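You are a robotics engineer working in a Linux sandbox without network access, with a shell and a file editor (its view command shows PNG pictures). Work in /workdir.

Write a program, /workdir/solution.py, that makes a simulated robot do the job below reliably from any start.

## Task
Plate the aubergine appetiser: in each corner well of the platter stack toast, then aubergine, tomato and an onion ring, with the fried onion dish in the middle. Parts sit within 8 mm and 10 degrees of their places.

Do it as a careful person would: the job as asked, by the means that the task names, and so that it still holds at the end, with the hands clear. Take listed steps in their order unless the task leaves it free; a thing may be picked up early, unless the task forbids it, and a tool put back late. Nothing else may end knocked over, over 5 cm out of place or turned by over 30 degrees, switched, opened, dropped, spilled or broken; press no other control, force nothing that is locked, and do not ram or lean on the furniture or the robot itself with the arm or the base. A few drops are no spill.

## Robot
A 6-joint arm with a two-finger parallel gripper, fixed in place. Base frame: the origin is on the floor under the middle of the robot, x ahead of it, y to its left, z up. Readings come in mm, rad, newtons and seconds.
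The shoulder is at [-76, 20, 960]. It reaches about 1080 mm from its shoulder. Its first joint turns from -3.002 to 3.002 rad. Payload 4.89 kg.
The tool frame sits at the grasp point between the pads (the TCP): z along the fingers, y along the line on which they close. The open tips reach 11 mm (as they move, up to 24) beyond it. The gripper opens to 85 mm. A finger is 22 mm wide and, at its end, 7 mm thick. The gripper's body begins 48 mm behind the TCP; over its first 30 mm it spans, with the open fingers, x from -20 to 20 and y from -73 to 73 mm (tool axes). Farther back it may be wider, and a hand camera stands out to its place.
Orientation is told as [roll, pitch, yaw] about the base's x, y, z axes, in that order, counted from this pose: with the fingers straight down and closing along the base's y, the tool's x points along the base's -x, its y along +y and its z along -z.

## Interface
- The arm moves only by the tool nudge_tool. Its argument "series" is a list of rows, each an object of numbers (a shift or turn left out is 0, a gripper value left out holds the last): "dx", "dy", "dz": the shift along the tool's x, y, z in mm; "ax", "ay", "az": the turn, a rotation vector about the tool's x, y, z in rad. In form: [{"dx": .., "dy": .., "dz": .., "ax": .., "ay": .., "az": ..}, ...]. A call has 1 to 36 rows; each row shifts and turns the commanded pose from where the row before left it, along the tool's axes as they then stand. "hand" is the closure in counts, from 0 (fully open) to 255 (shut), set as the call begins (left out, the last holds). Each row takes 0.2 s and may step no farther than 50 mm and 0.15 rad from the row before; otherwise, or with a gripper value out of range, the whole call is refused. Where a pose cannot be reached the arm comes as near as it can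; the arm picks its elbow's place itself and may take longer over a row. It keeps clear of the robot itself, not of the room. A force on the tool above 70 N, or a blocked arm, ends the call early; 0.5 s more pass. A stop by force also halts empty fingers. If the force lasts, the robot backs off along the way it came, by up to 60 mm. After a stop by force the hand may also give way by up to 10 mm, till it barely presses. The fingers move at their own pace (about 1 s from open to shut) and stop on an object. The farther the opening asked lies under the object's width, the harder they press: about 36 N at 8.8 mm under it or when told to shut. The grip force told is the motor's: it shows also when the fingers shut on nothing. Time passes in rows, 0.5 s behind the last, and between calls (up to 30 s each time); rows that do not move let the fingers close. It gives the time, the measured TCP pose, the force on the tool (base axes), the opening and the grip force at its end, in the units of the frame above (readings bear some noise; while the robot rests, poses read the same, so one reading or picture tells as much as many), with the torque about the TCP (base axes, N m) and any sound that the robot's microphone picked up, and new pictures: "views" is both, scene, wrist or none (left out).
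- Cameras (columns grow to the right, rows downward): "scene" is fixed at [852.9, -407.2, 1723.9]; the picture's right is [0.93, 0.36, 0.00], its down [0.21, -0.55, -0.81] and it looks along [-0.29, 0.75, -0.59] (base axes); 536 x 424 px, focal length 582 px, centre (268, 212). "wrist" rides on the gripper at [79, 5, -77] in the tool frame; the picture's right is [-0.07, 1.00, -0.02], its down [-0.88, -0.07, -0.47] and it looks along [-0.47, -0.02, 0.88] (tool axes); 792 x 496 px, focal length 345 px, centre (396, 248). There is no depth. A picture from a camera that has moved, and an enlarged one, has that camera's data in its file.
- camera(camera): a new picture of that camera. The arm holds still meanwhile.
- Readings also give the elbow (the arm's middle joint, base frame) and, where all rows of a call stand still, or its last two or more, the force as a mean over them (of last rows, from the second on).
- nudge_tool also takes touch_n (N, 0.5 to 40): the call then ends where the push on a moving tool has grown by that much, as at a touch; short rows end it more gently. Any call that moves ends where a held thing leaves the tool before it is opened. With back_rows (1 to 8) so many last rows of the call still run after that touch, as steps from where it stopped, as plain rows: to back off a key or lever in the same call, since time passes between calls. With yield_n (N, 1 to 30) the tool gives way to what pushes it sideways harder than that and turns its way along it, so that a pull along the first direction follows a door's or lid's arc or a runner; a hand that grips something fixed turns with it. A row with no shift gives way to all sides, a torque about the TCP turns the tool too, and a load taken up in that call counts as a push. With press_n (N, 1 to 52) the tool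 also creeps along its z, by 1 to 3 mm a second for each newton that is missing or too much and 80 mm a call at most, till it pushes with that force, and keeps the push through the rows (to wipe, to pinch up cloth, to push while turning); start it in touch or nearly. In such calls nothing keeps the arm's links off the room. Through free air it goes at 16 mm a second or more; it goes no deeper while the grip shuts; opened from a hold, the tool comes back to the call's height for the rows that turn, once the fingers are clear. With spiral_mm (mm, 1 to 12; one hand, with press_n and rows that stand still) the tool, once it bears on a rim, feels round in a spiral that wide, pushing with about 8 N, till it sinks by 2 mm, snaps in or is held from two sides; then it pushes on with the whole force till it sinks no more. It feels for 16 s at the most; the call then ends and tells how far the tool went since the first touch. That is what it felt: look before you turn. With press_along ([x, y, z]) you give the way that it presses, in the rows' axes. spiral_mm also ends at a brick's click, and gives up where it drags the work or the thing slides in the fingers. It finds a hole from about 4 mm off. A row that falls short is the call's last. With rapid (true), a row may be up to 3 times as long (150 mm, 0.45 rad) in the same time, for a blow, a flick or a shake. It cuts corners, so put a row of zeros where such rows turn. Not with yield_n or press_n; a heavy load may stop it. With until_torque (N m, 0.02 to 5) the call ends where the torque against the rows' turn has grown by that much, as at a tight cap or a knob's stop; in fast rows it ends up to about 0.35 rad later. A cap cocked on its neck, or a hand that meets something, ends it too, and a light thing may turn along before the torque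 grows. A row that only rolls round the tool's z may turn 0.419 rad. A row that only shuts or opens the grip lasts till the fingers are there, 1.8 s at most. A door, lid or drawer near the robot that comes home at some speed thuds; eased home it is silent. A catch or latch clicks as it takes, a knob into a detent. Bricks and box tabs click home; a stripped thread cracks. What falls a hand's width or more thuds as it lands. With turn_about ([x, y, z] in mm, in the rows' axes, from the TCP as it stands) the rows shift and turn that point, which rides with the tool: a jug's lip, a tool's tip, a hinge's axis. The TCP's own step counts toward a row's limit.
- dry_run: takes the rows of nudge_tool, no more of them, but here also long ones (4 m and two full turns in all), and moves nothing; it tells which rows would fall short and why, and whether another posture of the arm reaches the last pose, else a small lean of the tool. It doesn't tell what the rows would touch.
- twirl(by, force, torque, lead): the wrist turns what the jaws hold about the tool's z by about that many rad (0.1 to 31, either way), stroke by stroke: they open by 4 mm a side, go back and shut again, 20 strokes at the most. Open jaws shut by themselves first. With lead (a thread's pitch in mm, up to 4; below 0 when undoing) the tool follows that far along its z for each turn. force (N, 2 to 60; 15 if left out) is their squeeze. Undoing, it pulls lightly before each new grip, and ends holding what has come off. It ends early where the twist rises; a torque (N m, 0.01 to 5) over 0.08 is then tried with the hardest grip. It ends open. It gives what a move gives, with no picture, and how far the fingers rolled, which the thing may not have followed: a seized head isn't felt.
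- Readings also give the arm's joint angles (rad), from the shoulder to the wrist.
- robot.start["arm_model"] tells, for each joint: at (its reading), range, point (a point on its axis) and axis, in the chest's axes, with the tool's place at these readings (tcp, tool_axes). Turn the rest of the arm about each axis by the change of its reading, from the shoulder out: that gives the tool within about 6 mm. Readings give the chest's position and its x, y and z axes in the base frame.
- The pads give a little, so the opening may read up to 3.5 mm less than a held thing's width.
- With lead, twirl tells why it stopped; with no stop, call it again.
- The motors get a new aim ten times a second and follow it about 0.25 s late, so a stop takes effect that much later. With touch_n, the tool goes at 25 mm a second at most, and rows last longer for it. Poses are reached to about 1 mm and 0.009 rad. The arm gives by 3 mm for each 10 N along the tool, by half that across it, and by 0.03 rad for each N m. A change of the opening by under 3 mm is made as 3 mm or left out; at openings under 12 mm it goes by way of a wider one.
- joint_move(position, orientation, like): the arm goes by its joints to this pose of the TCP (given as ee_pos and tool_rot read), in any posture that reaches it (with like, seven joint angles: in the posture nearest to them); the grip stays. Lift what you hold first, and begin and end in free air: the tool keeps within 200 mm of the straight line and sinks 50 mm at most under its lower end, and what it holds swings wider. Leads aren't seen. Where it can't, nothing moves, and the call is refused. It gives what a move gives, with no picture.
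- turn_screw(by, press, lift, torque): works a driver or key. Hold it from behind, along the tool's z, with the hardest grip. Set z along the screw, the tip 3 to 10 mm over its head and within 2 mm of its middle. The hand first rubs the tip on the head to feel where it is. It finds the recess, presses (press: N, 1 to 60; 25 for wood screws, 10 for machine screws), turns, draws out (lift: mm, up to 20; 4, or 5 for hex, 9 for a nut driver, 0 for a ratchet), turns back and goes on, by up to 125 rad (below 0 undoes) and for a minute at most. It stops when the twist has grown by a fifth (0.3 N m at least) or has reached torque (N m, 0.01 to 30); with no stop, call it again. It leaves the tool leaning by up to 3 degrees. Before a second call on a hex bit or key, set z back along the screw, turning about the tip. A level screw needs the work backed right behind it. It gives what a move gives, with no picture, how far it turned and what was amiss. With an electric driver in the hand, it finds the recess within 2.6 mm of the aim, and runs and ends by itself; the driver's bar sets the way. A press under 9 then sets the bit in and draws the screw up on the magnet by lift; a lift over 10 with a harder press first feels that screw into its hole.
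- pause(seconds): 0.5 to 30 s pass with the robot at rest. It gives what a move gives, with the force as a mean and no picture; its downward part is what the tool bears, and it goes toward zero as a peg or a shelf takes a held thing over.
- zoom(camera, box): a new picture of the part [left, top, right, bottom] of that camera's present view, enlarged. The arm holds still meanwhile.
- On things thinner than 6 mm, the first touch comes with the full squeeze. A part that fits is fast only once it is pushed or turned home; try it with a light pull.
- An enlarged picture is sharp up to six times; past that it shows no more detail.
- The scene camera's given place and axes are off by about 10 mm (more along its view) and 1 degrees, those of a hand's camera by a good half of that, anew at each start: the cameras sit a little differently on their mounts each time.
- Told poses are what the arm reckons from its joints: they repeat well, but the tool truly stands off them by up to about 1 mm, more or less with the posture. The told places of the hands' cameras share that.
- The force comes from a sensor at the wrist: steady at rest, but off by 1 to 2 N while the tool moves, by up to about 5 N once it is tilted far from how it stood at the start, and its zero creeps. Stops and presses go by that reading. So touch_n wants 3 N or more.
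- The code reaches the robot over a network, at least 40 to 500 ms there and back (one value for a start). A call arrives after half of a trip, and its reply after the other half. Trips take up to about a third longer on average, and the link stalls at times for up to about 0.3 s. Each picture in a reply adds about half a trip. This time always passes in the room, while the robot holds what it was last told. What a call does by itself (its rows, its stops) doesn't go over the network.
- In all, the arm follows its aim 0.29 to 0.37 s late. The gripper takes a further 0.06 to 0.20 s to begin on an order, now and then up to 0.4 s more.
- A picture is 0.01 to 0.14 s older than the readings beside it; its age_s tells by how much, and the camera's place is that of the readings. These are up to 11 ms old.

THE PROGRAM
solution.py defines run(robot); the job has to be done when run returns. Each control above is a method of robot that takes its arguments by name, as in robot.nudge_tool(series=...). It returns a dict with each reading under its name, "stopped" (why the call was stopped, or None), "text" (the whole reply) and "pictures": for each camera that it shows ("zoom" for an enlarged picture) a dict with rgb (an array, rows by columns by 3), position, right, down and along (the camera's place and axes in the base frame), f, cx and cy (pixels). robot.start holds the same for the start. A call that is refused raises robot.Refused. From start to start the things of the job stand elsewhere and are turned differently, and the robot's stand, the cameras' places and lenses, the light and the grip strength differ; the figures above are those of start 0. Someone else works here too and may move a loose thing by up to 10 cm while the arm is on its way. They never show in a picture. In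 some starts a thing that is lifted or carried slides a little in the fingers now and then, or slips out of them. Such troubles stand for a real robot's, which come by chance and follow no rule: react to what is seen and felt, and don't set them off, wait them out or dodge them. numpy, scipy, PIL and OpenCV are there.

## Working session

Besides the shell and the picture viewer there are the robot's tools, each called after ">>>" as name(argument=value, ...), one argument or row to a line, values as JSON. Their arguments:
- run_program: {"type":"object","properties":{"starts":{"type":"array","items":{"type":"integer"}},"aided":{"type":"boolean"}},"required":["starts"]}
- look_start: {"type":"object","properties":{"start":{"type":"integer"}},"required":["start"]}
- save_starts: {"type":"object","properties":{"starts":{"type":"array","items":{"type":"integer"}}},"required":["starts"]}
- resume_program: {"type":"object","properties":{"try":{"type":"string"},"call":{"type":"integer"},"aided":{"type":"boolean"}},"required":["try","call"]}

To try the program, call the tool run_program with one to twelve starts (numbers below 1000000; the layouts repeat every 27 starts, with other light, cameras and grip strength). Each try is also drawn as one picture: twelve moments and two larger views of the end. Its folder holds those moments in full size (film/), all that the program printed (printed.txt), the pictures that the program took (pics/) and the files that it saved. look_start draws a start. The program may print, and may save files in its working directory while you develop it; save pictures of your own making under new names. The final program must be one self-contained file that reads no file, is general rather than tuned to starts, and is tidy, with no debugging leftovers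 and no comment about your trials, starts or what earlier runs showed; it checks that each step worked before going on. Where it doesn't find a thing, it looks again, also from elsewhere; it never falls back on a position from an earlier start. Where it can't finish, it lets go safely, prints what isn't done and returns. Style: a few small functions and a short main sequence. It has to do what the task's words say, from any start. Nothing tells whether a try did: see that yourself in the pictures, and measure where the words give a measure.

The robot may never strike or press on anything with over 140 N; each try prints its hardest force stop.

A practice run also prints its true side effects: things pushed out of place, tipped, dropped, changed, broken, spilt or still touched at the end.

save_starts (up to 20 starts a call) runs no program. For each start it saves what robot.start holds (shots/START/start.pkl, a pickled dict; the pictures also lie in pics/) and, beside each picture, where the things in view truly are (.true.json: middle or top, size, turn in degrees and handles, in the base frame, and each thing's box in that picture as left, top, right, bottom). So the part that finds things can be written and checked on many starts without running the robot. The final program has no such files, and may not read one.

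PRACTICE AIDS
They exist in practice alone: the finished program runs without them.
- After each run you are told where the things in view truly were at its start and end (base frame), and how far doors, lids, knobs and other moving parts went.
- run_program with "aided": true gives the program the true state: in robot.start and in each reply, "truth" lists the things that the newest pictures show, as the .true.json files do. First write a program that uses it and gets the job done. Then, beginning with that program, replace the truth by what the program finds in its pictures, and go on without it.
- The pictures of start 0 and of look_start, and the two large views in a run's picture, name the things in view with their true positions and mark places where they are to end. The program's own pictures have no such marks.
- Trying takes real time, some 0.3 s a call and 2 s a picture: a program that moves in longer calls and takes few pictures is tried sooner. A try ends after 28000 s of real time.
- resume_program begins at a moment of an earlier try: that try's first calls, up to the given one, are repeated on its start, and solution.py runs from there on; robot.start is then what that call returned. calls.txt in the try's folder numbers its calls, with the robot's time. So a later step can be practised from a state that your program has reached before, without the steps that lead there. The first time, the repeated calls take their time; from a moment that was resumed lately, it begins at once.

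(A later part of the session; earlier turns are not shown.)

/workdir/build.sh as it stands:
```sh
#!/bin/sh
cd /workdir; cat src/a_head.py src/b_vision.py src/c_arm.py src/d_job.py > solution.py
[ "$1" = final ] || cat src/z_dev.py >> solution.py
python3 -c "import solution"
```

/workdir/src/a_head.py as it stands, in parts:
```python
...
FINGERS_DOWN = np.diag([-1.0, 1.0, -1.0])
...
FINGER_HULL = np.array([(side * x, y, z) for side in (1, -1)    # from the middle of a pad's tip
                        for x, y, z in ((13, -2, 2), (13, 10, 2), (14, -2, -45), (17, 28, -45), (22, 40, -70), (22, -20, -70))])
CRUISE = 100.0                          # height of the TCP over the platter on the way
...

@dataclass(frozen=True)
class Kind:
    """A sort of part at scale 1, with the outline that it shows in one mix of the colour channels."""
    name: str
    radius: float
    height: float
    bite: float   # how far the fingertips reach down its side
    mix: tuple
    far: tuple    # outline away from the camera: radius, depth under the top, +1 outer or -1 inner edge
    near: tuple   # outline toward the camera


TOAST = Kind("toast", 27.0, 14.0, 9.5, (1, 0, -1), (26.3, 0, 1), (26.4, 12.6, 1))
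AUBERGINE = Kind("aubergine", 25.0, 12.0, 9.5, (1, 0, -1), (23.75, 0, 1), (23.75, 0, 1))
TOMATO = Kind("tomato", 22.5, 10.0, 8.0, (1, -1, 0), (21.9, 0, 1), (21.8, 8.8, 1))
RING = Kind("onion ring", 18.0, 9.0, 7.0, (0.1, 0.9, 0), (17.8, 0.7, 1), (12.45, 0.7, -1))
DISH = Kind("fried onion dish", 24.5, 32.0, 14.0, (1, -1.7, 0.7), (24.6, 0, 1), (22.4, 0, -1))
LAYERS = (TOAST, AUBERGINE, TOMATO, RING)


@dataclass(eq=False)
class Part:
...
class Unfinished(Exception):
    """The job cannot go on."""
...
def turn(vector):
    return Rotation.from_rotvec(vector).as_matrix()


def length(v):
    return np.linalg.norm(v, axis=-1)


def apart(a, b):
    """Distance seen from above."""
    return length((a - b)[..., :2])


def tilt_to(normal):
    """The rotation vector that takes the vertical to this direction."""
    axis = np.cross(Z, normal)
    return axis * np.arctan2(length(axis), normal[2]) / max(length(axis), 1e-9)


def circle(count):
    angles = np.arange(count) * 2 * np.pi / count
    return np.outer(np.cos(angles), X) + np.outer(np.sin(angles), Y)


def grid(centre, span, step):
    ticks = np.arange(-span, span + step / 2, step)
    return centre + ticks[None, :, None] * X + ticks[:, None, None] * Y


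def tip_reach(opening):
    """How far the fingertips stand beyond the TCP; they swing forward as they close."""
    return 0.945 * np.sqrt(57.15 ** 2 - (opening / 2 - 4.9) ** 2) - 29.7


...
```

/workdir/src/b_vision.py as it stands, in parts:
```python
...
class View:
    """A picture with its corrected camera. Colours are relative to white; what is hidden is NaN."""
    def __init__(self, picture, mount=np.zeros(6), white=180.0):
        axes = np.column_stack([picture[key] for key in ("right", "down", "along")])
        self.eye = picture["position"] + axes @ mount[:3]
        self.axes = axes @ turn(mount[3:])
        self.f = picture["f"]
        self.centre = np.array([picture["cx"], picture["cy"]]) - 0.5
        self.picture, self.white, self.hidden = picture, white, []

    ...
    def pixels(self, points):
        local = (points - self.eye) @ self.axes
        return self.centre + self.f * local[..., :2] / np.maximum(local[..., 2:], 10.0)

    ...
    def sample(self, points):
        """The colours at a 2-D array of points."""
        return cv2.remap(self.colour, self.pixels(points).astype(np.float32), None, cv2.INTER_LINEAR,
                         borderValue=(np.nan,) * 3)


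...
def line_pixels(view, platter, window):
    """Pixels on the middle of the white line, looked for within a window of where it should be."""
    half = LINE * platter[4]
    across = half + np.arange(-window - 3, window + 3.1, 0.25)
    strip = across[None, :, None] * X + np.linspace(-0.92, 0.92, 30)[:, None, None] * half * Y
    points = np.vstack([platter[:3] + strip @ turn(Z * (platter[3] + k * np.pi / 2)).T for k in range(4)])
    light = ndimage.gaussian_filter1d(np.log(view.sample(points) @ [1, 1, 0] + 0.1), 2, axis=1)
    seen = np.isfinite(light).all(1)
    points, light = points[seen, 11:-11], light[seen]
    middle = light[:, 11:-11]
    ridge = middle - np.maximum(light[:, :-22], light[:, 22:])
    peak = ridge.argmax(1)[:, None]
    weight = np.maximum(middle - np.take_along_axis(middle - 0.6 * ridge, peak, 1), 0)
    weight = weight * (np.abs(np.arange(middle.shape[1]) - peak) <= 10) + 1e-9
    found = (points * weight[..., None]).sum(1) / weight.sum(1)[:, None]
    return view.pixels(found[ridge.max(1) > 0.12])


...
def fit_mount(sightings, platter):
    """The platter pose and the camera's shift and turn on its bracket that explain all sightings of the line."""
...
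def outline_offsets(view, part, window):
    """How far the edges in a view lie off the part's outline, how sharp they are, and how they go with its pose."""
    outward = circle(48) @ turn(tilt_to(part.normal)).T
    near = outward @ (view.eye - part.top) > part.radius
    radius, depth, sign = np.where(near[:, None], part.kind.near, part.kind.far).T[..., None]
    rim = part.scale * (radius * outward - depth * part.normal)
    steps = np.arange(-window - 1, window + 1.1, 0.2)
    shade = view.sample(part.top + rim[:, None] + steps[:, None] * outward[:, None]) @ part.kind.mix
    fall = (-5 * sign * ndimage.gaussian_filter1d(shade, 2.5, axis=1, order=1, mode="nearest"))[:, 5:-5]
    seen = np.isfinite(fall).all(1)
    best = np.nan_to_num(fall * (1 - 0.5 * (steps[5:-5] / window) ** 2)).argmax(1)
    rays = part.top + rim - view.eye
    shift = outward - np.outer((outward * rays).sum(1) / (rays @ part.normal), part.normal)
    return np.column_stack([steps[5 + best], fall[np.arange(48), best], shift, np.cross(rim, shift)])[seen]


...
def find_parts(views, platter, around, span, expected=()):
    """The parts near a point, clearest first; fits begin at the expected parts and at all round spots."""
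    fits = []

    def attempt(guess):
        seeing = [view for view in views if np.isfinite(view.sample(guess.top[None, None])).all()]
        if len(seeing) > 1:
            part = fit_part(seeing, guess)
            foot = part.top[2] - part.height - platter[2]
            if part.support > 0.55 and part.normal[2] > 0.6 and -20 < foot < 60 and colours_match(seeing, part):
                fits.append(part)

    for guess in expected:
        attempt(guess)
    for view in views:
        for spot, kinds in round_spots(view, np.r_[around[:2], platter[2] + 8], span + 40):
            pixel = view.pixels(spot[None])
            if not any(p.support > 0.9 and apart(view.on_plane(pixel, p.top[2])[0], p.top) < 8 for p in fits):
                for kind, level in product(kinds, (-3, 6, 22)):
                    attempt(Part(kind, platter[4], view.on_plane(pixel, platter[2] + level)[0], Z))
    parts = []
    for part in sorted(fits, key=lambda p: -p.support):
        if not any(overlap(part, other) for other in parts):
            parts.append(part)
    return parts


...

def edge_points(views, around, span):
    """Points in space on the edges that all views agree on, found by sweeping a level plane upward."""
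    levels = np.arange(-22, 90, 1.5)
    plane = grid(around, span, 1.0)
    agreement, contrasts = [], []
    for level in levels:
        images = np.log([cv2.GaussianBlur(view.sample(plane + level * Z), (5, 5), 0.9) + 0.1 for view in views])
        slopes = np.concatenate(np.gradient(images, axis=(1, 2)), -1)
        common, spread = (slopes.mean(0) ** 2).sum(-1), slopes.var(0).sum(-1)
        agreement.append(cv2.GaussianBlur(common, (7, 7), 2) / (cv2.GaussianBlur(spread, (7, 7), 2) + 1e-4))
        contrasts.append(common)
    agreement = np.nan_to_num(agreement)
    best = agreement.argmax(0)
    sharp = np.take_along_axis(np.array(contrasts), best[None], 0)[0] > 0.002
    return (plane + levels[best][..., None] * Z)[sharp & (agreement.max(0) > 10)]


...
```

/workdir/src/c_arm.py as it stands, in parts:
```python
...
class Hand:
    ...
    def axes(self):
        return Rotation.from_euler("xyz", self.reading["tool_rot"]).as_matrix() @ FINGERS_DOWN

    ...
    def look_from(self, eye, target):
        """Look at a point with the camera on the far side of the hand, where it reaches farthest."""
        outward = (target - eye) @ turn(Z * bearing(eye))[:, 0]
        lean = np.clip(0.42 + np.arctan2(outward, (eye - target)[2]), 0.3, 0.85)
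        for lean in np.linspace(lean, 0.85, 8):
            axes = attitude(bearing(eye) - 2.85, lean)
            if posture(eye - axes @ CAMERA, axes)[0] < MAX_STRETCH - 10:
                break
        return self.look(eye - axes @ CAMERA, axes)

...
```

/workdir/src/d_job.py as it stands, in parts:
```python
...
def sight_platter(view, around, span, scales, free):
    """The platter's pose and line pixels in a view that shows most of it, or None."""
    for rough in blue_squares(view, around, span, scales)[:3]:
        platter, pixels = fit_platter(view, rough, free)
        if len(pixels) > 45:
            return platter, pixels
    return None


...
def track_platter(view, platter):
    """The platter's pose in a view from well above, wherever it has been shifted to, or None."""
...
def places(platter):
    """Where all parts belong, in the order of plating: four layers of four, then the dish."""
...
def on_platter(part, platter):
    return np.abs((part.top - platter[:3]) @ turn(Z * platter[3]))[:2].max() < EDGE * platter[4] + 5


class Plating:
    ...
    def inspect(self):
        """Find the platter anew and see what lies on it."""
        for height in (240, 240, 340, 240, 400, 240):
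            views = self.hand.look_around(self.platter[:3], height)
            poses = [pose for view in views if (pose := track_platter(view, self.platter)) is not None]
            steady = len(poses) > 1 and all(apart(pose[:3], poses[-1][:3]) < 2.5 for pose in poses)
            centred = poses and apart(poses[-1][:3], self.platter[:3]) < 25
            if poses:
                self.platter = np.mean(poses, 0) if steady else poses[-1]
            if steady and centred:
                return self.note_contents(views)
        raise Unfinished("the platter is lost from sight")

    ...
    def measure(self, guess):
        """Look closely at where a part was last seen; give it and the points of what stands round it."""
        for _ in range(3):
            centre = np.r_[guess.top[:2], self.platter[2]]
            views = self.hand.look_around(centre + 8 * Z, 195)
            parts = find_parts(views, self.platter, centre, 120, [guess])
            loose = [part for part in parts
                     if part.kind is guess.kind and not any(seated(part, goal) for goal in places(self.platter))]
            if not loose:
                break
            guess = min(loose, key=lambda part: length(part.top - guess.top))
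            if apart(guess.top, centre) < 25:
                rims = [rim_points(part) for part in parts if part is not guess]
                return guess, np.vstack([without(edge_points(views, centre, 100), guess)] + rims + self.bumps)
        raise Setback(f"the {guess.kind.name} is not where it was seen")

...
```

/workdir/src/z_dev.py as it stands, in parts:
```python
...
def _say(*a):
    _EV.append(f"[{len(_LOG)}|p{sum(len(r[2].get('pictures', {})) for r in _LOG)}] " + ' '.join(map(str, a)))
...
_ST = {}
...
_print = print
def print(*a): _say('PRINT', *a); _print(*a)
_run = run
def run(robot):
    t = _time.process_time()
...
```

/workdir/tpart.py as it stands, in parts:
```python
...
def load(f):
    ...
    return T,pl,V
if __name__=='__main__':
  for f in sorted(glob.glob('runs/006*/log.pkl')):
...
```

View /workdir/pics/m.png

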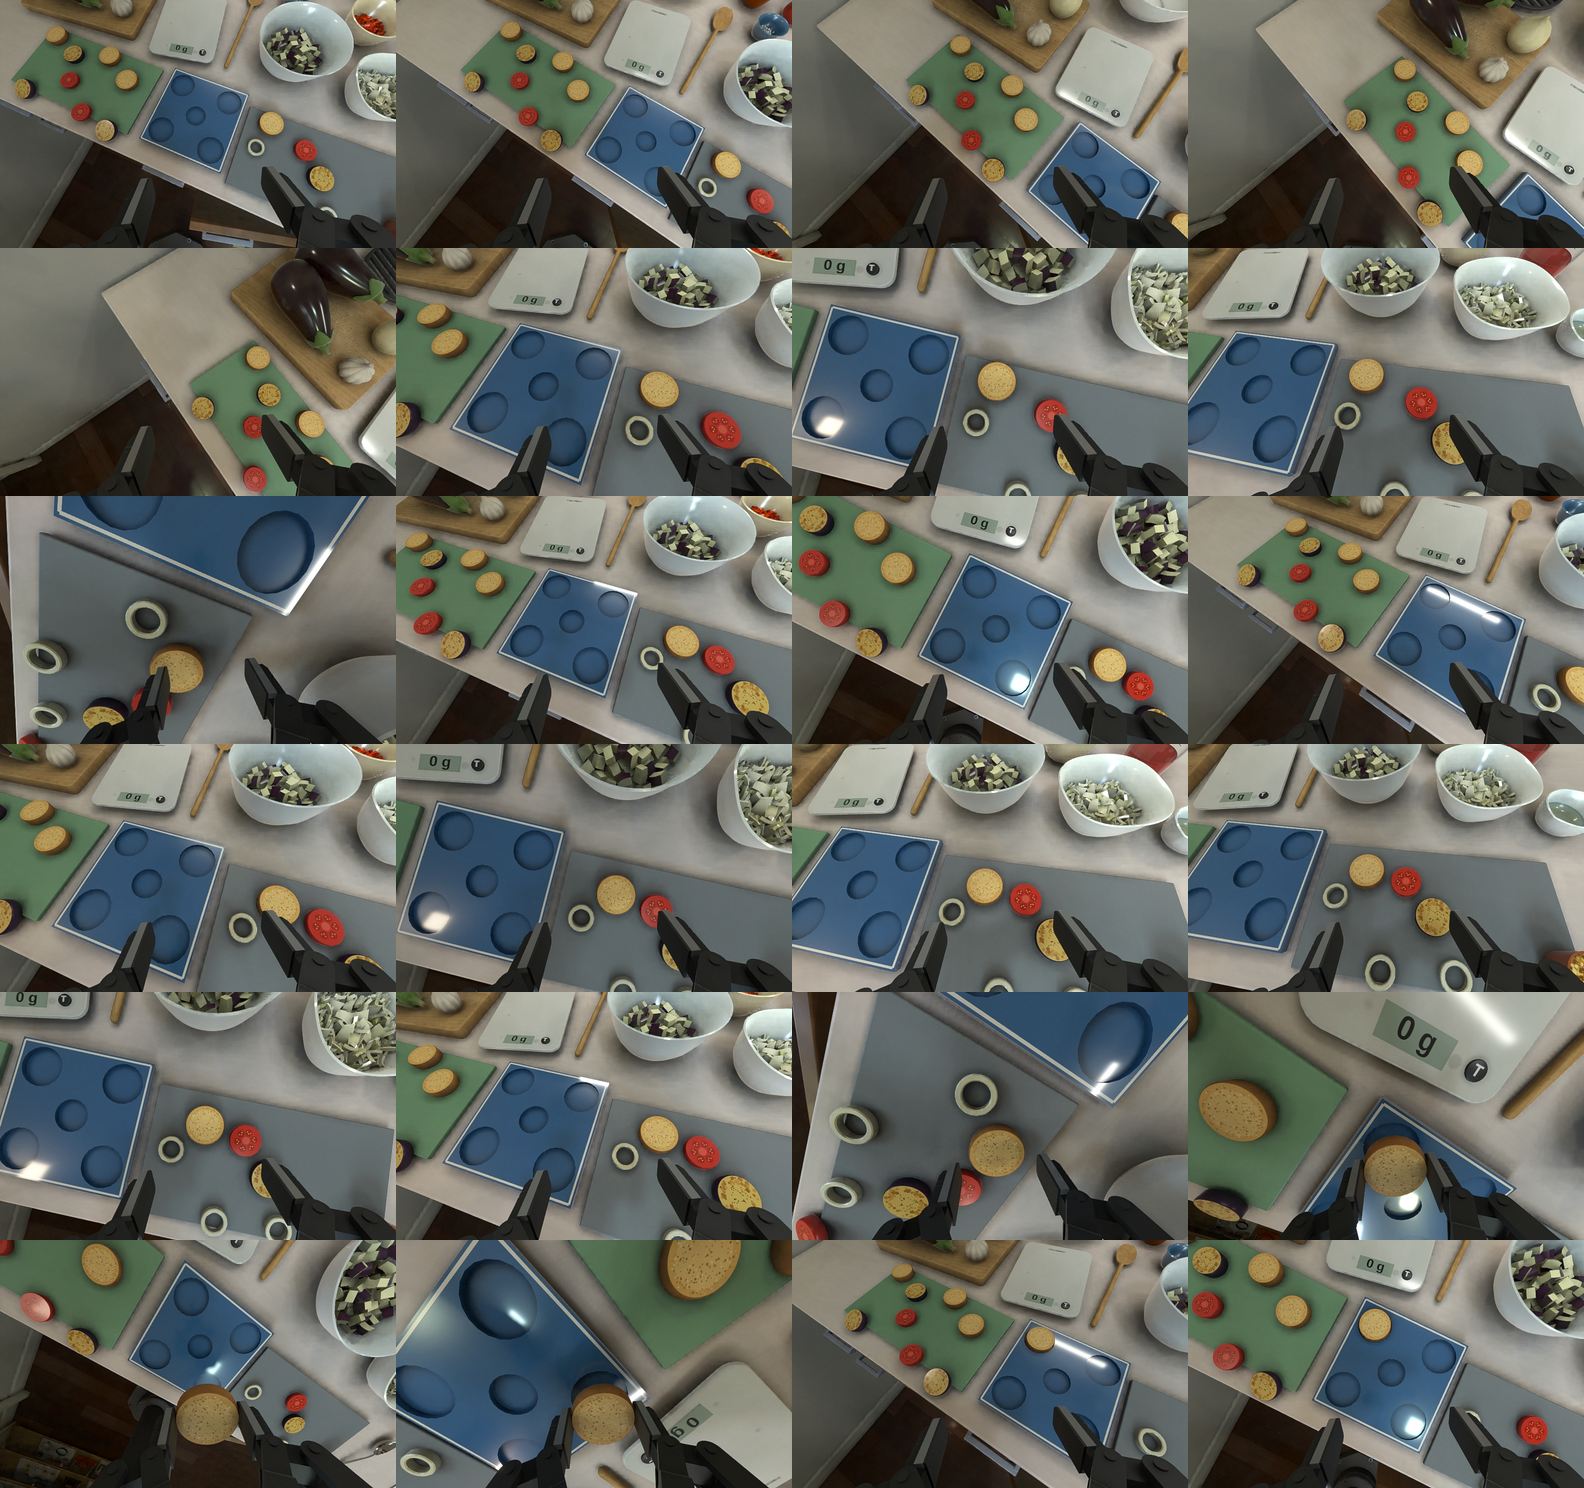

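```bash
cd /workdir; cat > off.py <<'E'
import sys,glob,json,time,pickle,os
exec(''.join(open('src/'+f).read() for f in ('a_head.py','b_vision.py','c_arm.py','d_job.py')))
np.set_printoptions(precision=1,suppress=True,linewidth=200)
def ps(p): return f"{p.kind.name[:5]} {p.top} t{np.degrees(length(tilt_to(p.normal))):.0f} s{p.support:.2f}"
def pic(f):
    p={k:np.array(v) if isinstance(v,list) else v for k,v in json.load(open(f[:-3]+'json')).items()}; p['rgb']=cv2.imread(f)[...,::-1].copy(); return p
def draw(views,parts,centre,name='pics/m.png',k=3,size=500):
    out=[]
    for v in views:
        c=v.pixels(centre); M=np.array([[k,0,size/2-k*c[0]],[0,k,size/2-k*c[1]]]); im=cv2.warpAffine(v.picture['rgb'],M,(size,size),flags=cv2.INTER_CUBIC)
        for p in parts:
            for u in v.pixels(p.top+p.kind.far[0]*p.scale*circle(40)@turn(tilt_to(p.normal)).T)@M[:,:2]+M[:,2]:
                cv2.circle(im,tuple(np.clip(u,-999,9999).round().astype(int).tolist()),1,{'toa':(255,255,255),'aub':(255,0,255),'tom':(0,255,0),'oni':(0,0,255),'fri':(0,255,255)}[p.kind.name[:3]],-1)
        out.append(im)
    out=np.hstack(out)
    if name: cv2.imwrite(name,out[...,::-1])
    return out
E
cat > t1.py <<'E'
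from off import *
F=sorted(glob.glob('runs/007_start21/pics/*_wrist.png'))
s=pickle.load(open('shots/21/start.pkl','rb')); v0=View(pic(F[0])); R0=Rotation.from_euler('xyz',s['tool_rot']).as_matrix()@FINGERS_DOWN
S=[]
for f in F[2:9]:
    v=View(pic(f)); o=sight_platter(v,np.array([500,630,870.]),280,[.98],(0,1,3,4)); S.append((v,o[1]))
pl,m,e=fit_mount(S,o[0]); white=np.median(np.vstack([v.picture['rgb'][tuple(px.round().astype(int).T[::-1])] for v,px in S]),0)
def view(i):
    p=pic(F[i]); r=View(p); R=r.axes@v0.axes.T@R0; pos=r.eye+r.axes@v0.axes.T@(s['ee_pos']-v0.eye)
    v=View(p,m,white); fi=FINGER_HULL+[0,42.5,tip_reach(85)]; v.hidden=[pos+(fi*[1,k,1])@R.T for k in(1,-1)]; return v
if __name__=='__main__':
    print(pl,m,e)
    E=[np.array(json.load(open(f[:-3]+'json'))['position']) for f in F]
    I=[i for i in range(9,len(F)-1) if apart(E[i],pl[:3])<20 and abs(E[i][2]-pl[2]-240)<15]; print(I)
    for i in I[4:9]:
        V=[view(j) for j in (i-1,i,i+1)]; t=time.time(); P=[p for p in find_parts(V,pl,pl[:3],130,places(pl)) if on_platter(p,pl)]; t1=time.time()
        [track_platter(v,pl) for v in V]; t2=time.time(); C=edge_points(V,pl[:3],170)
        print(i,[ps(p) for p in P],round(t1-t,1),round(t2-t1,1),round(time.time()-t2,1))
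        if i==I[6]: a=draw(V,P,places(pl)[0].top,k=4); CC=C; VV=V
    im=np.zeros((500,1500,3),np.uint8); col=cv2.applyColorMap(np.arange(256,dtype=np.uint8)[None],cv2.COLORMAP_TURBO)[0][:,::-1]
    for p in CC-pl[:3]: cv2.circle(im,(int(250+p[0]*1.45),int(250+p[1]*1.45)),1,col[int(np.clip((p[2]+22)*2.3,0,255))].tolist(),-1)
    im[:,500:1000]=cv2.resize(np.nan_to_num(VV[1].sample(grid(pl[:3],172,1.))*170).clip(0,255),(500,500))
    print(np.histogram(CC[:,2]-pl[2],np.arange(-25,95,10))[0])
    cv2.imwrite('pics/m.png',np.vstack([a,im])[...,::-1])
E
python3 t1.py
```

```text
[503.1 631.4 874.9   0.7   1. ] [-6.   0.8 -7.2  0.   0.   0. ] 0.15362622377727628
[10, 25, 38, 46, 54, 62, 70, 78, 86, 94, 100, 130, 160, 190, 220, 250, 280, 310, 340, 370, 400]
54 ['toast [510.2 713.2 883.8] t4 s0.98', 'toast [420.9 638.5 882.9] t1 s0.91', 'toast [496.7 549.4 882.3] t4 s0.91'] 0.5 0.4 2.4
62 ['toast [510.1 713.7 883. ] t3 s0.99', 'toast [585.5 623.8 883.2] t3 s0.97', 'toast [496.5 549.9 882.1] t6 s0.86', 'toast [420.7 638.8 882.4] t1 s0.86'] 0.8 0.4 2.2
70 ['auber [509.8 713.8 894. ] t0 s0.98', 'toast [585.7 623.8 883.1] t3 s0.97', 'toast [420.8 638.7 882.5] t1 s0.91', 'toast [496.6 548.4 883.5] t5 s0.84'] 0.6 0.4 2.0
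78 ['auber [420.4 638.1 894.3] t0 s0.99', 'auber [509.9 713.8 894. ] t0 s0.98', 'toast [585.7 623.7 883.3] t3 s0.97', 'toast [496.5 549.4 882.4] t2 s0.84'] 0.6 0.4 2.1
86 ['auber [509.8 713.8 894.1] t0 s1.00', 'auber [420.4 638.1 894.3] t0 s0.99', 'toast [585.5 623.8 883.5] t3 s0.97', 'auber [496.2 548.8 895.6] t1 s0.92', 'toast [497.6 548.7 887.1] t12 s0.78'] 0.6 0.4 2.4
[ 313 3291 5220 2604  389    0    0    0    0    0    0]
```

View /workdir/pics/m.png

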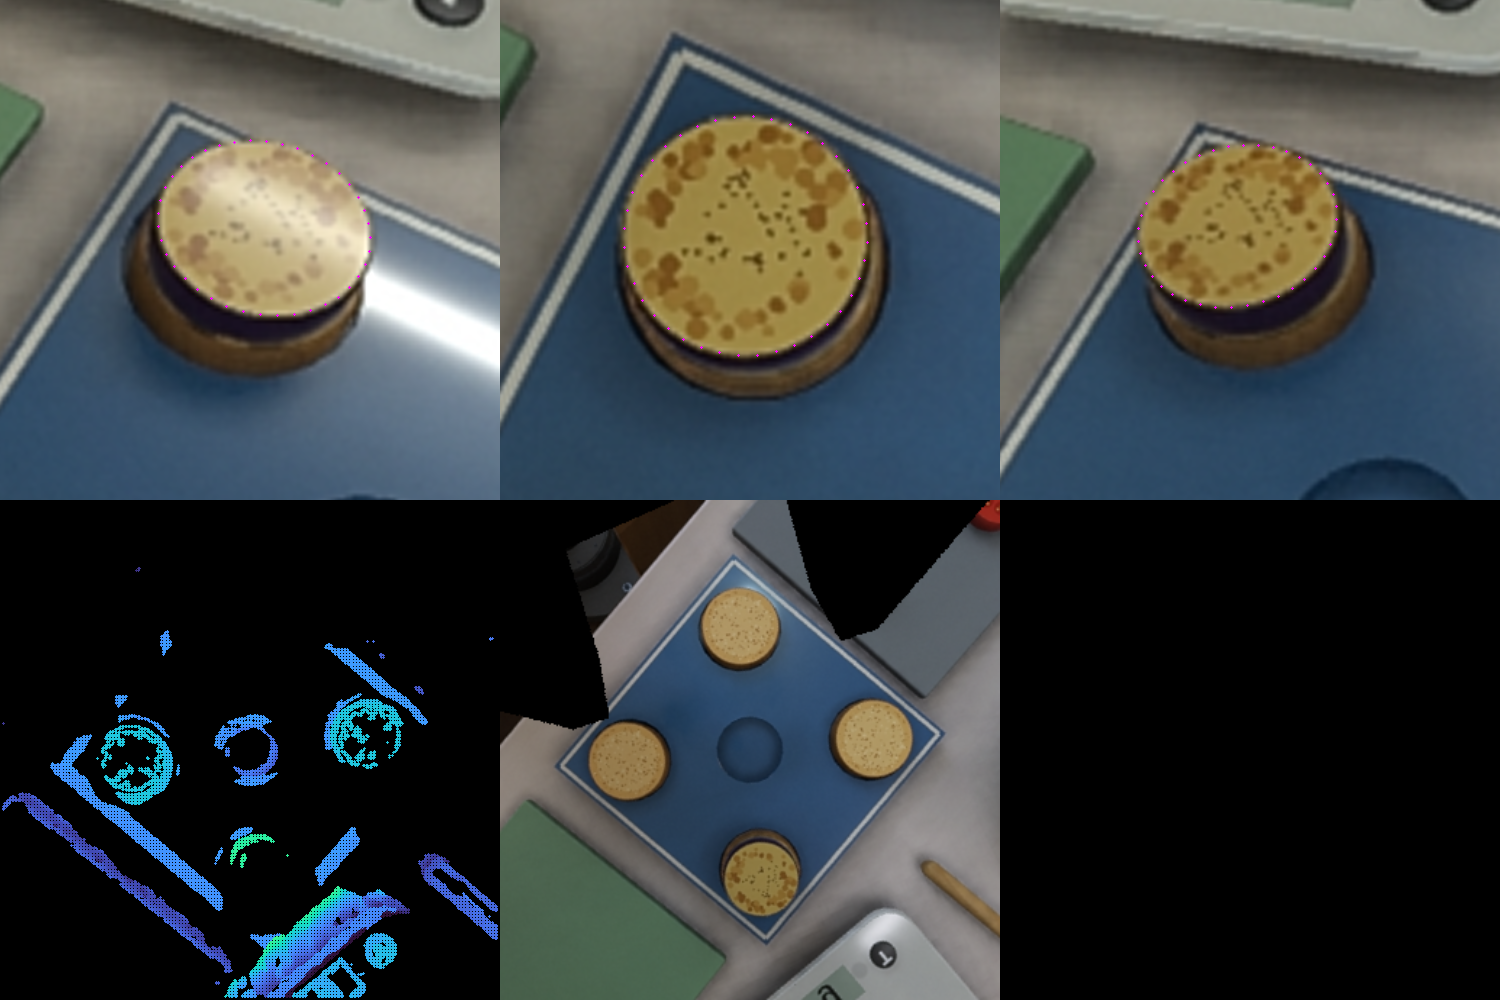

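```bash
cd /workdir; python3 - <<'E'
s=open('src/a_head.py').read()
a=s.index('@dataclass(frozen=True)'); b=s.index('LAYERS =')
s=s[:a]+'''@dataclass(frozen=True)
class Kind:
    """A sort of part at scale 1.

    Its outline is told for the side away from the camera and the side toward it, each as radius, depth
    under the top, and the mix of red, green and blue that falls off there on the way outward.
    """
    name: str
    radius: float
    height: float
    bite: float   # how far the fingertips reach down its side
    far: tuple
    near: tuple


TOAST = Kind("toast", 27.0, 14.0, 9.5, (26.3, 0, 1, 0, -1), (25.7, 0, -0.4, 1.2, 0))
AUBERGINE = Kind("aubergine", 25.0, 12.0, 9.5, (23.75, 0, 1, 0, -1), (23.75, 0, 1, 0, -1))
TOMATO = Kind("tomato", 22.5, 10.0, 8.0, (21.9, 0, 1, -1, 0), (21.8, 8.8, 1, -1, 0))
RING = Kind("onion ring", 18.0, 9.0, 7.0, (17.8, 0.7, 0, 1, 0), (12.45, 0.7, 0, -1, 0))
DISH = Kind("fried onion dish", 24.5, 32.0, 14.0, (24.6, 0, 1, -1.2, 0.2), (22.4, 0, -1, 2, -1))
'''+s[b:]
s=s.replace("((13, -2, 2), (13, 10, 2), (14, -2, -45), (17, 28, -45), (22, 40, -70), (22, -20, -70))","((13, -1, 2), (13, 9, 2), (13, -2, -45), (15, 28, -40), (21, 45, -70), (21, -8, -70))")
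open('src/a_head.py','w').write(s)
s=open('src/b_vision.py').read()
s=s.replace('''    radius, depth, sign = np.where(near[:, None], part.kind.near, part.kind.far).T[..., None]
    rim = part.scale * (radius * outward - depth * part.normal)
''','''    outline = np.where(near[:, None], part.kind.near, part.kind.far)
    rim = part.scale * (outline[:, :1] * outward - outline[:, 1:2] * part.normal)
''').replace('''    shade = view.sample(part.top + rim[:, None] + steps[:, None] * outward[:, None]) @ part.kind.mix
    fall = (-5 * sign * ndimage.gaussian_filter1d(shade, 2.5, axis=1, order=1, mode="nearest"))[:, 5:-5]
''','''    colours = view.sample(part.top + rim[:, None] + steps[:, None] * outward[:, None])
    shade = (colours * outline[:, None, 2:]).sum(-1)
    fall = -5 * ndimage.gaussian_filter1d(shade, 2.5, axis=1, order=1, mode="nearest")[:, 5:-5]
''').replace("np.linspace(-0.92, 0.92, 30)","np.linspace(-0.94, 0.94, 50)")
a=s.index("    parts = []\n    for part in sorted(fits"); b=s.index('def edge_points')
s=s[:a]+'''    return uppermost(fits)


def uppermost(fits):
    """Of fits that claim the same spot keep the clearest, or a clear one that lies on top of it."""
    def lies_on(upper, lower):
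        return upper.support > 0.75 and (upper.top - lower.top) @ lower.normal > 0.7 * upper.height

    parts = []
    for part in sorted(fits, key=lambda p: -p.support):
        rivals = [other for other in parts if apart(part.top, other.top) < 0.5 * (part.radius + other.radius)]
        if all(lies_on(part, other) for other in rivals):
            parts = [other for other in parts if other not in rivals] + [part]
    return parts


'''+s[b:]
s=s.replace('''        images = np.log([cv2.GaussianBlur(view.sample(plane + level * Z), (5, 5), 0.9) + 0.1 for view in views])
''','''        images = [np.log(view.sample(plane + level * Z) + 0.1) for view in views]
        images = [cv2.GaussianBlur(image, (5, 5), 0.9) - cv2.GaussianBlur(image, (11, 11), 2.5) for image in images]
''').replace("+ 1e-4))","+ 2e-5))").replace("> 0.002\n","> 4e-4\n").replace("agreement.max(0) > 10","agreement.max(0) > 6")
s=s.replace("contrasts.append(common)","contrasts.append(common - 0.4 * cv2.dilate(np.nan_to_num(common), np.ones((7, 7))))")
s=s.replace("The parts near a point, clearest first;","The parts near a point;")
open('src/b_vision.py','w').write(s)
s=open('src/c_arm.py').read()
s=s.replace("np.clip(0.42 + np","np.clip(0.34 + np")
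open('src/c_arm.py','w').write(s)
s=open('src/d_job.py').read()
s=s.replace("len(pixels) > 45","len(pixels) > 70").replace("(240, 240, 340, 240, 400, 240)","(270, 270, 340, 270, 400, 270)").replace("8 * Z, 195)","8 * Z, 220)")
open('src/d_job.py','w').write(s)
E
cat >> off.py <<'E'
def cloud(V,c,span,C=None):
    if C is None: C=edge_points(V,c,span)
    im=cv2.resize(np.nan_to_num(V[1].sample(grid(c,span,1.))*110).clip(0,255),(500,500)).astype(np.uint8); col=cv2.applyColorMap(np.arange(256,dtype=np.uint8)[None],cv2.COLORMAP_TURBO)[0][:,::-1]
    for p in C-c: cv2.circle(im,(int(250+p[0]*250/span),int(250+p[1]*250/span)),1,col[int(np.clip((p[2]+22)*2.3,0,255))].tolist(),-1)
    return im
E
cat > t2.py <<'E'
from t1 import *
for i in (62,86):
    V=[view(j) for j in (i-1,i,i+1)]; print([ps(p) for p in find_parts(V,pl,pl[:3],130,places(pl))])
out=[]
for i,c,span in ((21,(690,560),130),(62,(560,680),170),(58,(275,1003),120)):
    V=[view(j) for j in (i-1,i,i+1)] if i!=58 else [view(j) for j in (56,57,58)]; c=np.r_[c,pl[2]]; C=edge_points(V,c,span); print(np.histogram(C[:,2]-pl[2],np.arange(-25,95,10))[0]); out.append(cloud(V,c,span,C))
    if i!=62: print([ps(p) for p in find_parts(V,pl,c,130)])
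cv2.imwrite('pics/m.png',np.hstack(out)[...,::-1])
E
python3 t2.py
```

```text
['toast [510.4 713.8 881.9] t1 s1.00', 'toast [585.9 623.8 882.2] t1 s1.00', 'toast [420.8 639.  882.7] t1 s0.99', 'toast [496.5 549.  882.9] t1 s0.94']
['toast [585.9 623.8 882.3] t1 s1.00', 'auber [509.8 713.8 894. ] t0 s1.00', 'auber [420.4 638.1 894.3] t0 s0.99', 'auber [496.2 548.8 895.1] t1 s0.93']
[  1 269 856 360  51  43  26  28   0  54   0]
['toast [640.8 538.3 882.7] t1 s1.00', 'onion [585.  509.5 878. ] t1 s1.00', 'tomat [673.  456.8 879.9] t4 s0.94']
[   0 1094 1974 1081    0    0    0    0    0   21    0]
[  0 170   0 630  69  22   5   2  19   0   0]
['auber [299.2 924.1 881. ] t1 s1.00', 'toast [ 275.1 1003.2  882.5] t1 s1.00']
```

View /workdir/pics/m.png

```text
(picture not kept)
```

```bash
cd /workdir; sed -i 's/+ 2e-5))/+ 1e-5))/; s/> 4e-4$/> 1e-4/; s/agreement.max(0) > 6/agreement.max(0) > 4.5/' src/b_vision.py; sed -n '/^def edge_points/,/^def rim_points/p' src/b_vision.py; python3 t2.py; python3 - <<'E'
s=open('/workdir/src/z_dev.py').read()
s=s.replace("def print(*a): _say('PRINT', *a); _print(*a)","""def print(*a):
    _say('PRINT', *a); _print(*a); _ST['n'] = _ST.get('n', 0) + 1
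    if _ST['n'] == 8: raise Unfinished('dev limit')""")
open('/workdir/src/z_dev.py','w').write(s)
E
./build.sh
```

```text
def edge_points(views, around, span):
    """Points in space on the edges that all views agree on, found by sweeping a level plane upward."""
    levels = np.arange(-22, 90, 1.5)
    plane = grid(around, span, 1.0)
    agreement, contrasts = [], []
    for level in levels:
        images = [np.log(view.sample(plane + level * Z) + 0.1) for view in views]
        images = [cv2.GaussianBlur(image, (5, 5), 0.9) - cv2.GaussianBlur(image, (11, 11), 2.5) for image in images]
        slopes = np.concatenate(np.gradient(images, axis=(1, 2)), -1)
        common, spread = (slopes.mean(0) ** 2).sum(-1), slopes.var(0).sum(-1)
        agreement.append(cv2.GaussianBlur(common, (7, 7), 2) / (cv2.GaussianBlur(spread, (7, 7), 2) + 1e-5))
        contrasts.append(common - 0.4 * cv2.dilate(np.nan_to_num(common), np.ones((7, 7))))
    agreement = np.nan_to_num(agreement)
    best = agreement.argmax(0)
    sharp = np.take_along_axis(np.array(contrasts), best[None], 0)[0] > 1e-4
    return (plane + levels[best][..., None] * Z)[sharp & (agreement.max(0) > 4.5)]


def rim_points(part):
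['toast [510.4 713.8 881.9] t1 s1.00', 'toast [585.9 623.8 882.2] t1 s1.00', 'toast [420.8 639.  882.7] t1 s0.99', 'toast [496.5 549.  882.9] t1 s0.94']
['toast [585.9 623.8 882.3] t1 s1.00', 'auber [509.8 713.8 894. ] t0 s1.00', 'auber [420.4 638.1 894.3] t0 s0.99', 'auber [496.2 548.8 895.1] t1 s0.93']
[  6 451 963 427  69  53  31  34   0 103   1]
['toast [640.8 538.3 882.7] t1 s1.00', 'onion [585.  509.5 878. ] t1 s1.00', 'tomat [673.  456.8 879.9] t4 s0.94']
[   0 1261 2230 1296   11    0    0    0    0   26    0]
[   0  284    1 1377  122   36   41   14   49    3    0]
['auber [299.2 924.1 881. ] t1 s1.00', 'toast [ 275.1 1003.2  882.5] t1 s1.00']
```

View /workdir/pics/m.png

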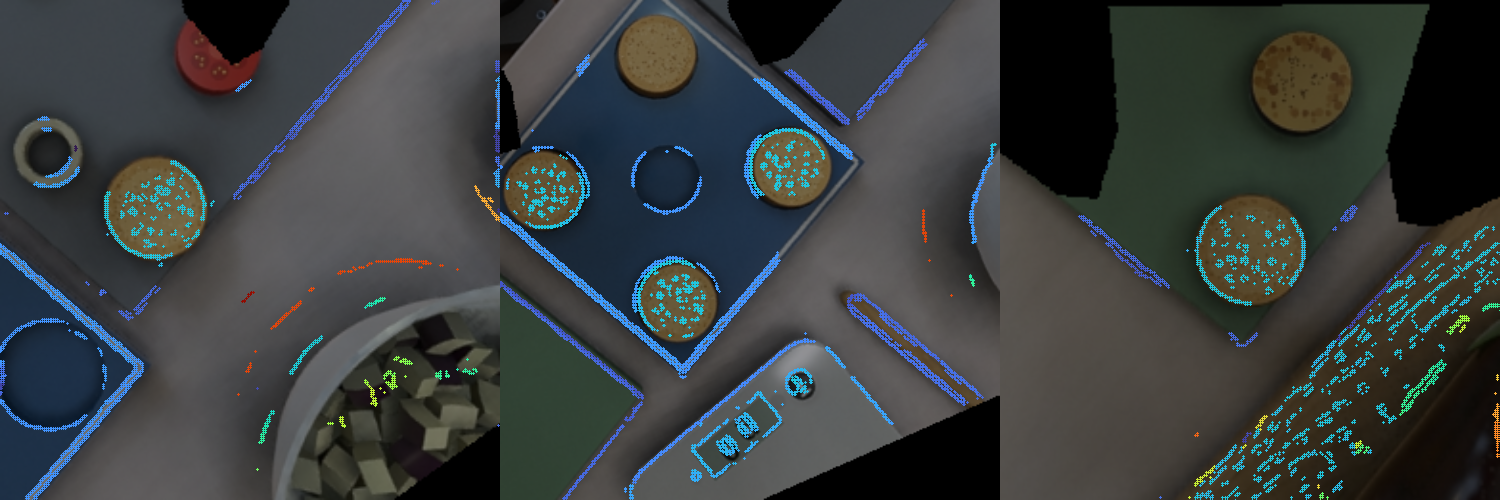

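>>> run_program(
  starts=[21,23,6],
)

```text
start 21: the program ran to its end; ended at 1150 s after 447 calls; force stops 0; side effects: none; picture: runs/008_start21/film.png
truly, at the start (base frame, mm): square platter middle [503.0, 632.0, 868.0], turned -50.0 degrees; toast round middle [275.0, 1003.0, 877.0], turned 96.0 degrees; toast round middle [396.0, 788.0, 877.0], turned 21.0 degrees; toast round middle [381.0, 873.0, 877.0], turned 71.0 degrees; toast round middle [641.0, 538.0, 877.0], turned -120.0 degrees; aubergine slice middle [163.0, 887.0, 875.0], turned 88.0 degrees; aubergine slice middle [299.0, 924.0, 876.0], turned 61.0 degrees; aubergine slice middle [665.0, 399.0, 876.0], turned -107.0 degrees; aubergine slice middle [309.0, 695.0, 873.0], turned -110.0 degrees; tomato slice middle [269.0, 857.0, 875.0], turned 20.0 degrees; tomato slice middle [673.0, 457.0, 875.0], turned -151.0 degrees; tomato slice middle [271.0, 762.0, 875.0], turned -58.0 degrees; tomato slice middle [673.0, 264.0, 875.0], turned -59.0 degrees; onion ring middle [585.0, 510.0, 874.0], turned -98.0 degrees; onion ring middle [711.0, 220.0, 872.0], turned 138.0 degrees; onion ring middle [573.0, 399.0, 874.0], turned 77.0 degrees
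truly, at the end (base frame, mm): square platter middle [503.0, 632.0, 868.0], turned -50.0 degrees; toast round middle [586.0, 625.0, 876.0], turned 152.0 degrees; toast round middle [420.0, 639.0, 876.0], turned -137.0 degrees; toast round middle [496.0, 549.0, 876.0], turned 82.0 degrees; toast round middle [510.0, 715.0, 876.0], turned -87.0 degrees; aubergine slice middle [586.0, 624.0, 889.0], turned 86.0 degrees; aubergine slice middle [497.0, 548.0, 889.0], turned 72.0 degrees; aubergine slice middle [420.0, 639.0, 889.0], turned -95.0 degrees; aubergine slice middle [510.0, 715.0, 889.0], turned -111.0 degrees; tomato slice middle [496.0, 548.0, 899.0], turned 31.0 degrees; tomato slice middle [509.0, 715.0, 899.0], turned -106.0 degrees; tomato slice middle [419.0, 639.0, 899.0], turned -45.0 degrees; tomato slice middle [586.0, 624.0, 899.0], turned -33.0 degrees; onion ring middle [510.0, 715.0, 909.0], turned -87.0 degrees; onion ring middle [586.0, 626.0, 909.0], turned 158.0 degrees; onion ring middle [420.0, 639.0, 909.0], turned 88.0 degrees
Trying again: the toast is not where it was seen
Trying again: stopped in row 10: the held thing left the tool; the commanded pose is now the measured one
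Trying again: the onion ring is not where it was seen
The appetiser is plated.

start 23: the program ran to its end; ended at 939 s after 392 calls; force stops 0; side effects: starter tomato0 broken; starter tomato2 broken; starter tomato2 is still touched; picture: runs/008_start23/film.png
truly, at the start (base frame, mm): square platter middle [261.0, 698.0, 864.0], turned -36.0 degrees; toast round middle [-103.0, 931.0, 873.0], turned -19.0 degrees; toast round middle [16.0, 913.0, 873.0], turned 130.0 degrees; toast round middle [65.0, 867.0, 873.0], turned -22.0 degrees; toast round middle [145.0, 899.0, 873.0], turned -124.0 degrees; aubergine slice middle [-139.0, 826.0, 872.0], turned -121.0 degrees; aubergine slice middle [-31.0, 822.0, 872.0], turned 48.0 degrees; aubergine slice middle [33.0, 796.0, 872.0], turned -42.0 degrees; aubergine slice middle [103.0, 796.0, 872.0], turned -50.0 degrees; tomato slice middle [429.0, 481.0, 867.0], turned 135.0 degrees; tomato slice middle [476.0, 637.0, 871.0], turned 63.0 degrees; tomato slice middle [575.0, 552.0, 871.0], turned 156.0 degrees; tomato slice middle [606.0, 439.0, 871.0], turned 164.0 degrees; onion ring middle [371.0, 621.0, 871.0], turned 85.0 degrees; onion ring middle [463.0, 540.0, 871.0], turned 85.0 degrees; onion ring middle [506.0, 434.0, 869.0], turned -55.0 degrees
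truly, at the end (base frame, mm): square platter middle [261.0, 698.0, 864.0], turned -36.0 degrees; toast round middle [341.0, 710.0, 872.0], turned -134.0 degrees; toast round middle [273.0, 617.0, 872.0], turned 140.0 degrees; toast round middle [179.0, 685.0, 872.0], turned 24.0 degrees; toast round middle [249.0, 780.0, 872.0], turned -124.0 degrees; aubergine slice middle [342.0, 711.0, 885.0], turned -119.0 degrees; aubergine slice middle [274.0, 618.0, 885.0], turned 79.0 degrees; aubergine slice middle [180.0, 685.0, 885.0], turned -31.0 degrees; aubergine slice middle [248.0, 779.0, 885.0], turned -3.0 degrees; tomato slice middle [101.0, 796.0, 871.0], turned 148.0 degrees; tomato slice middle [-97.0, 895.0, 871.0], turned 75.0 degrees; tomato slice middle [574.0, 552.0, 871.0], turned 156.0 degrees; tomato slice middle [606.0, 439.0, 871.0], turned 164.0 degrees; onion ring middle [463.0, 540.0, 871.0], turned 84.0 degrees; onion ring middle [526.0, 518.0, 871.0], turned -123.0 degrees; fried onion dish middle [589.0, 380.0, 873.0], turned -62.0 degrees
Trying again: the platter's line is not to be seen
Trying again: the platter's line is not to be seen
Trying again: the platter's line is not to be seen
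Trying again: the platter's line is not to be seen
Trying again: the platter's line is not to be seen
Trying again: the tomato has moved
Trying again: the tomato has moved
Trying again: the fingers missed the tomato
Not finished (dev limit); 9 parts are not in place.

start 6: the program ran to its end; ended at 1083 s after 401 calls; force stops 0; side effects: none; picture: runs/008_start6/film.png
truly, at the start (base frame, mm): square platter middle [563.0, 429.0, 874.0], turned -55.0 degrees; toast round middle [517.0, 600.0, 882.0], turned 99.0 degrees; toast round middle [340.0, 737.0, 882.0], turned -146.0 degrees; toast round middle [448.0, 673.0, 882.0], turned 34.0 degrees; toast round middle [406.0, 546.0, 882.0], turned 44.0 degrees; aubergine slice middle [252.0, 714.0, 879.0], turned -41.0 degrees; aubergine slice middle [307.0, 637.0, 881.0], turned -146.0 degrees; aubergine slice middle [391.0, 626.0, 881.0], turned 31.0 degrees; aubergine slice middle [750.0, 295.0, 881.0], turned -1.0 degrees; tomato slice middle [684.0, 310.0, 880.0], turned 48.0 degrees; tomato slice middle [357.0, 846.0, 880.0], turned 50.0 degrees; tomato slice middle [765.0, 193.0, 880.0], turned 145.0 degrees; tomato slice middle [679.0, 98.0, 880.0], turned -17.0 degrees; onion ring middle [694.0, 192.0, 880.0], turned 80.0 degrees; onion ring middle [746.0, 42.0, 880.0], turned 82.0 degrees; onion ring middle [597.0, 220.0, 877.0], turned 58.0 degrees
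truly, at the end (base frame, mm): square platter middle [563.0, 429.0, 874.0], turned -55.0 degrees; toast round middle [578.0, 515.0, 882.0], turned -98.0 degrees; toast round middle [649.0, 413.0, 882.0], turned -146.0 degrees; toast round middle [547.0, 343.0, 882.0], turned 34.0 degrees; toast round middle [477.0, 444.0, 882.0], turned -98.0 degrees; aubergine slice middle [650.0, 414.0, 895.0], turned -41.0 degrees; aubergine slice middle [548.0, 343.0, 895.0], turned -146.0 degrees; aubergine slice middle [477.0, 444.0, 895.0], turned 53.0 degrees; aubergine slice middle [579.0, 513.0, 895.0], turned 10.0 degrees; tomato slice middle [578.0, 515.0, 906.0], turned 31.0 degrees; tomato slice middle [648.0, 412.0, 907.0], turned 63.0 degrees; tomato slice middle [478.0, 445.0, 907.0], turned 173.0 degrees; tomato slice middle [546.0, 343.0, 907.0], turned -6.0 degrees; onion ring middle [694.0, 192.0, 880.0], turned 80.0 degrees; onion ring middle [746.0, 42.0, 880.0], turned 82.0 degrees; onion ring middle [579.0, 515.0, 916.0], turned 70.0 degrees
Trying again: the platter's line is not to be seen
Trying again: the tomato is not where it was seen
Trying again: the tomato is not where it was seen
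Trying again: the tomato is not where it was seen
Trying again: the tomato is not where it was seen
Trying again: the tomato is not where it was seen
Trying again: the tomato is not where it was seen
Trying again: the tomato is not where it was seen
Not finished (dev limit); 5 parts are not in place.
```

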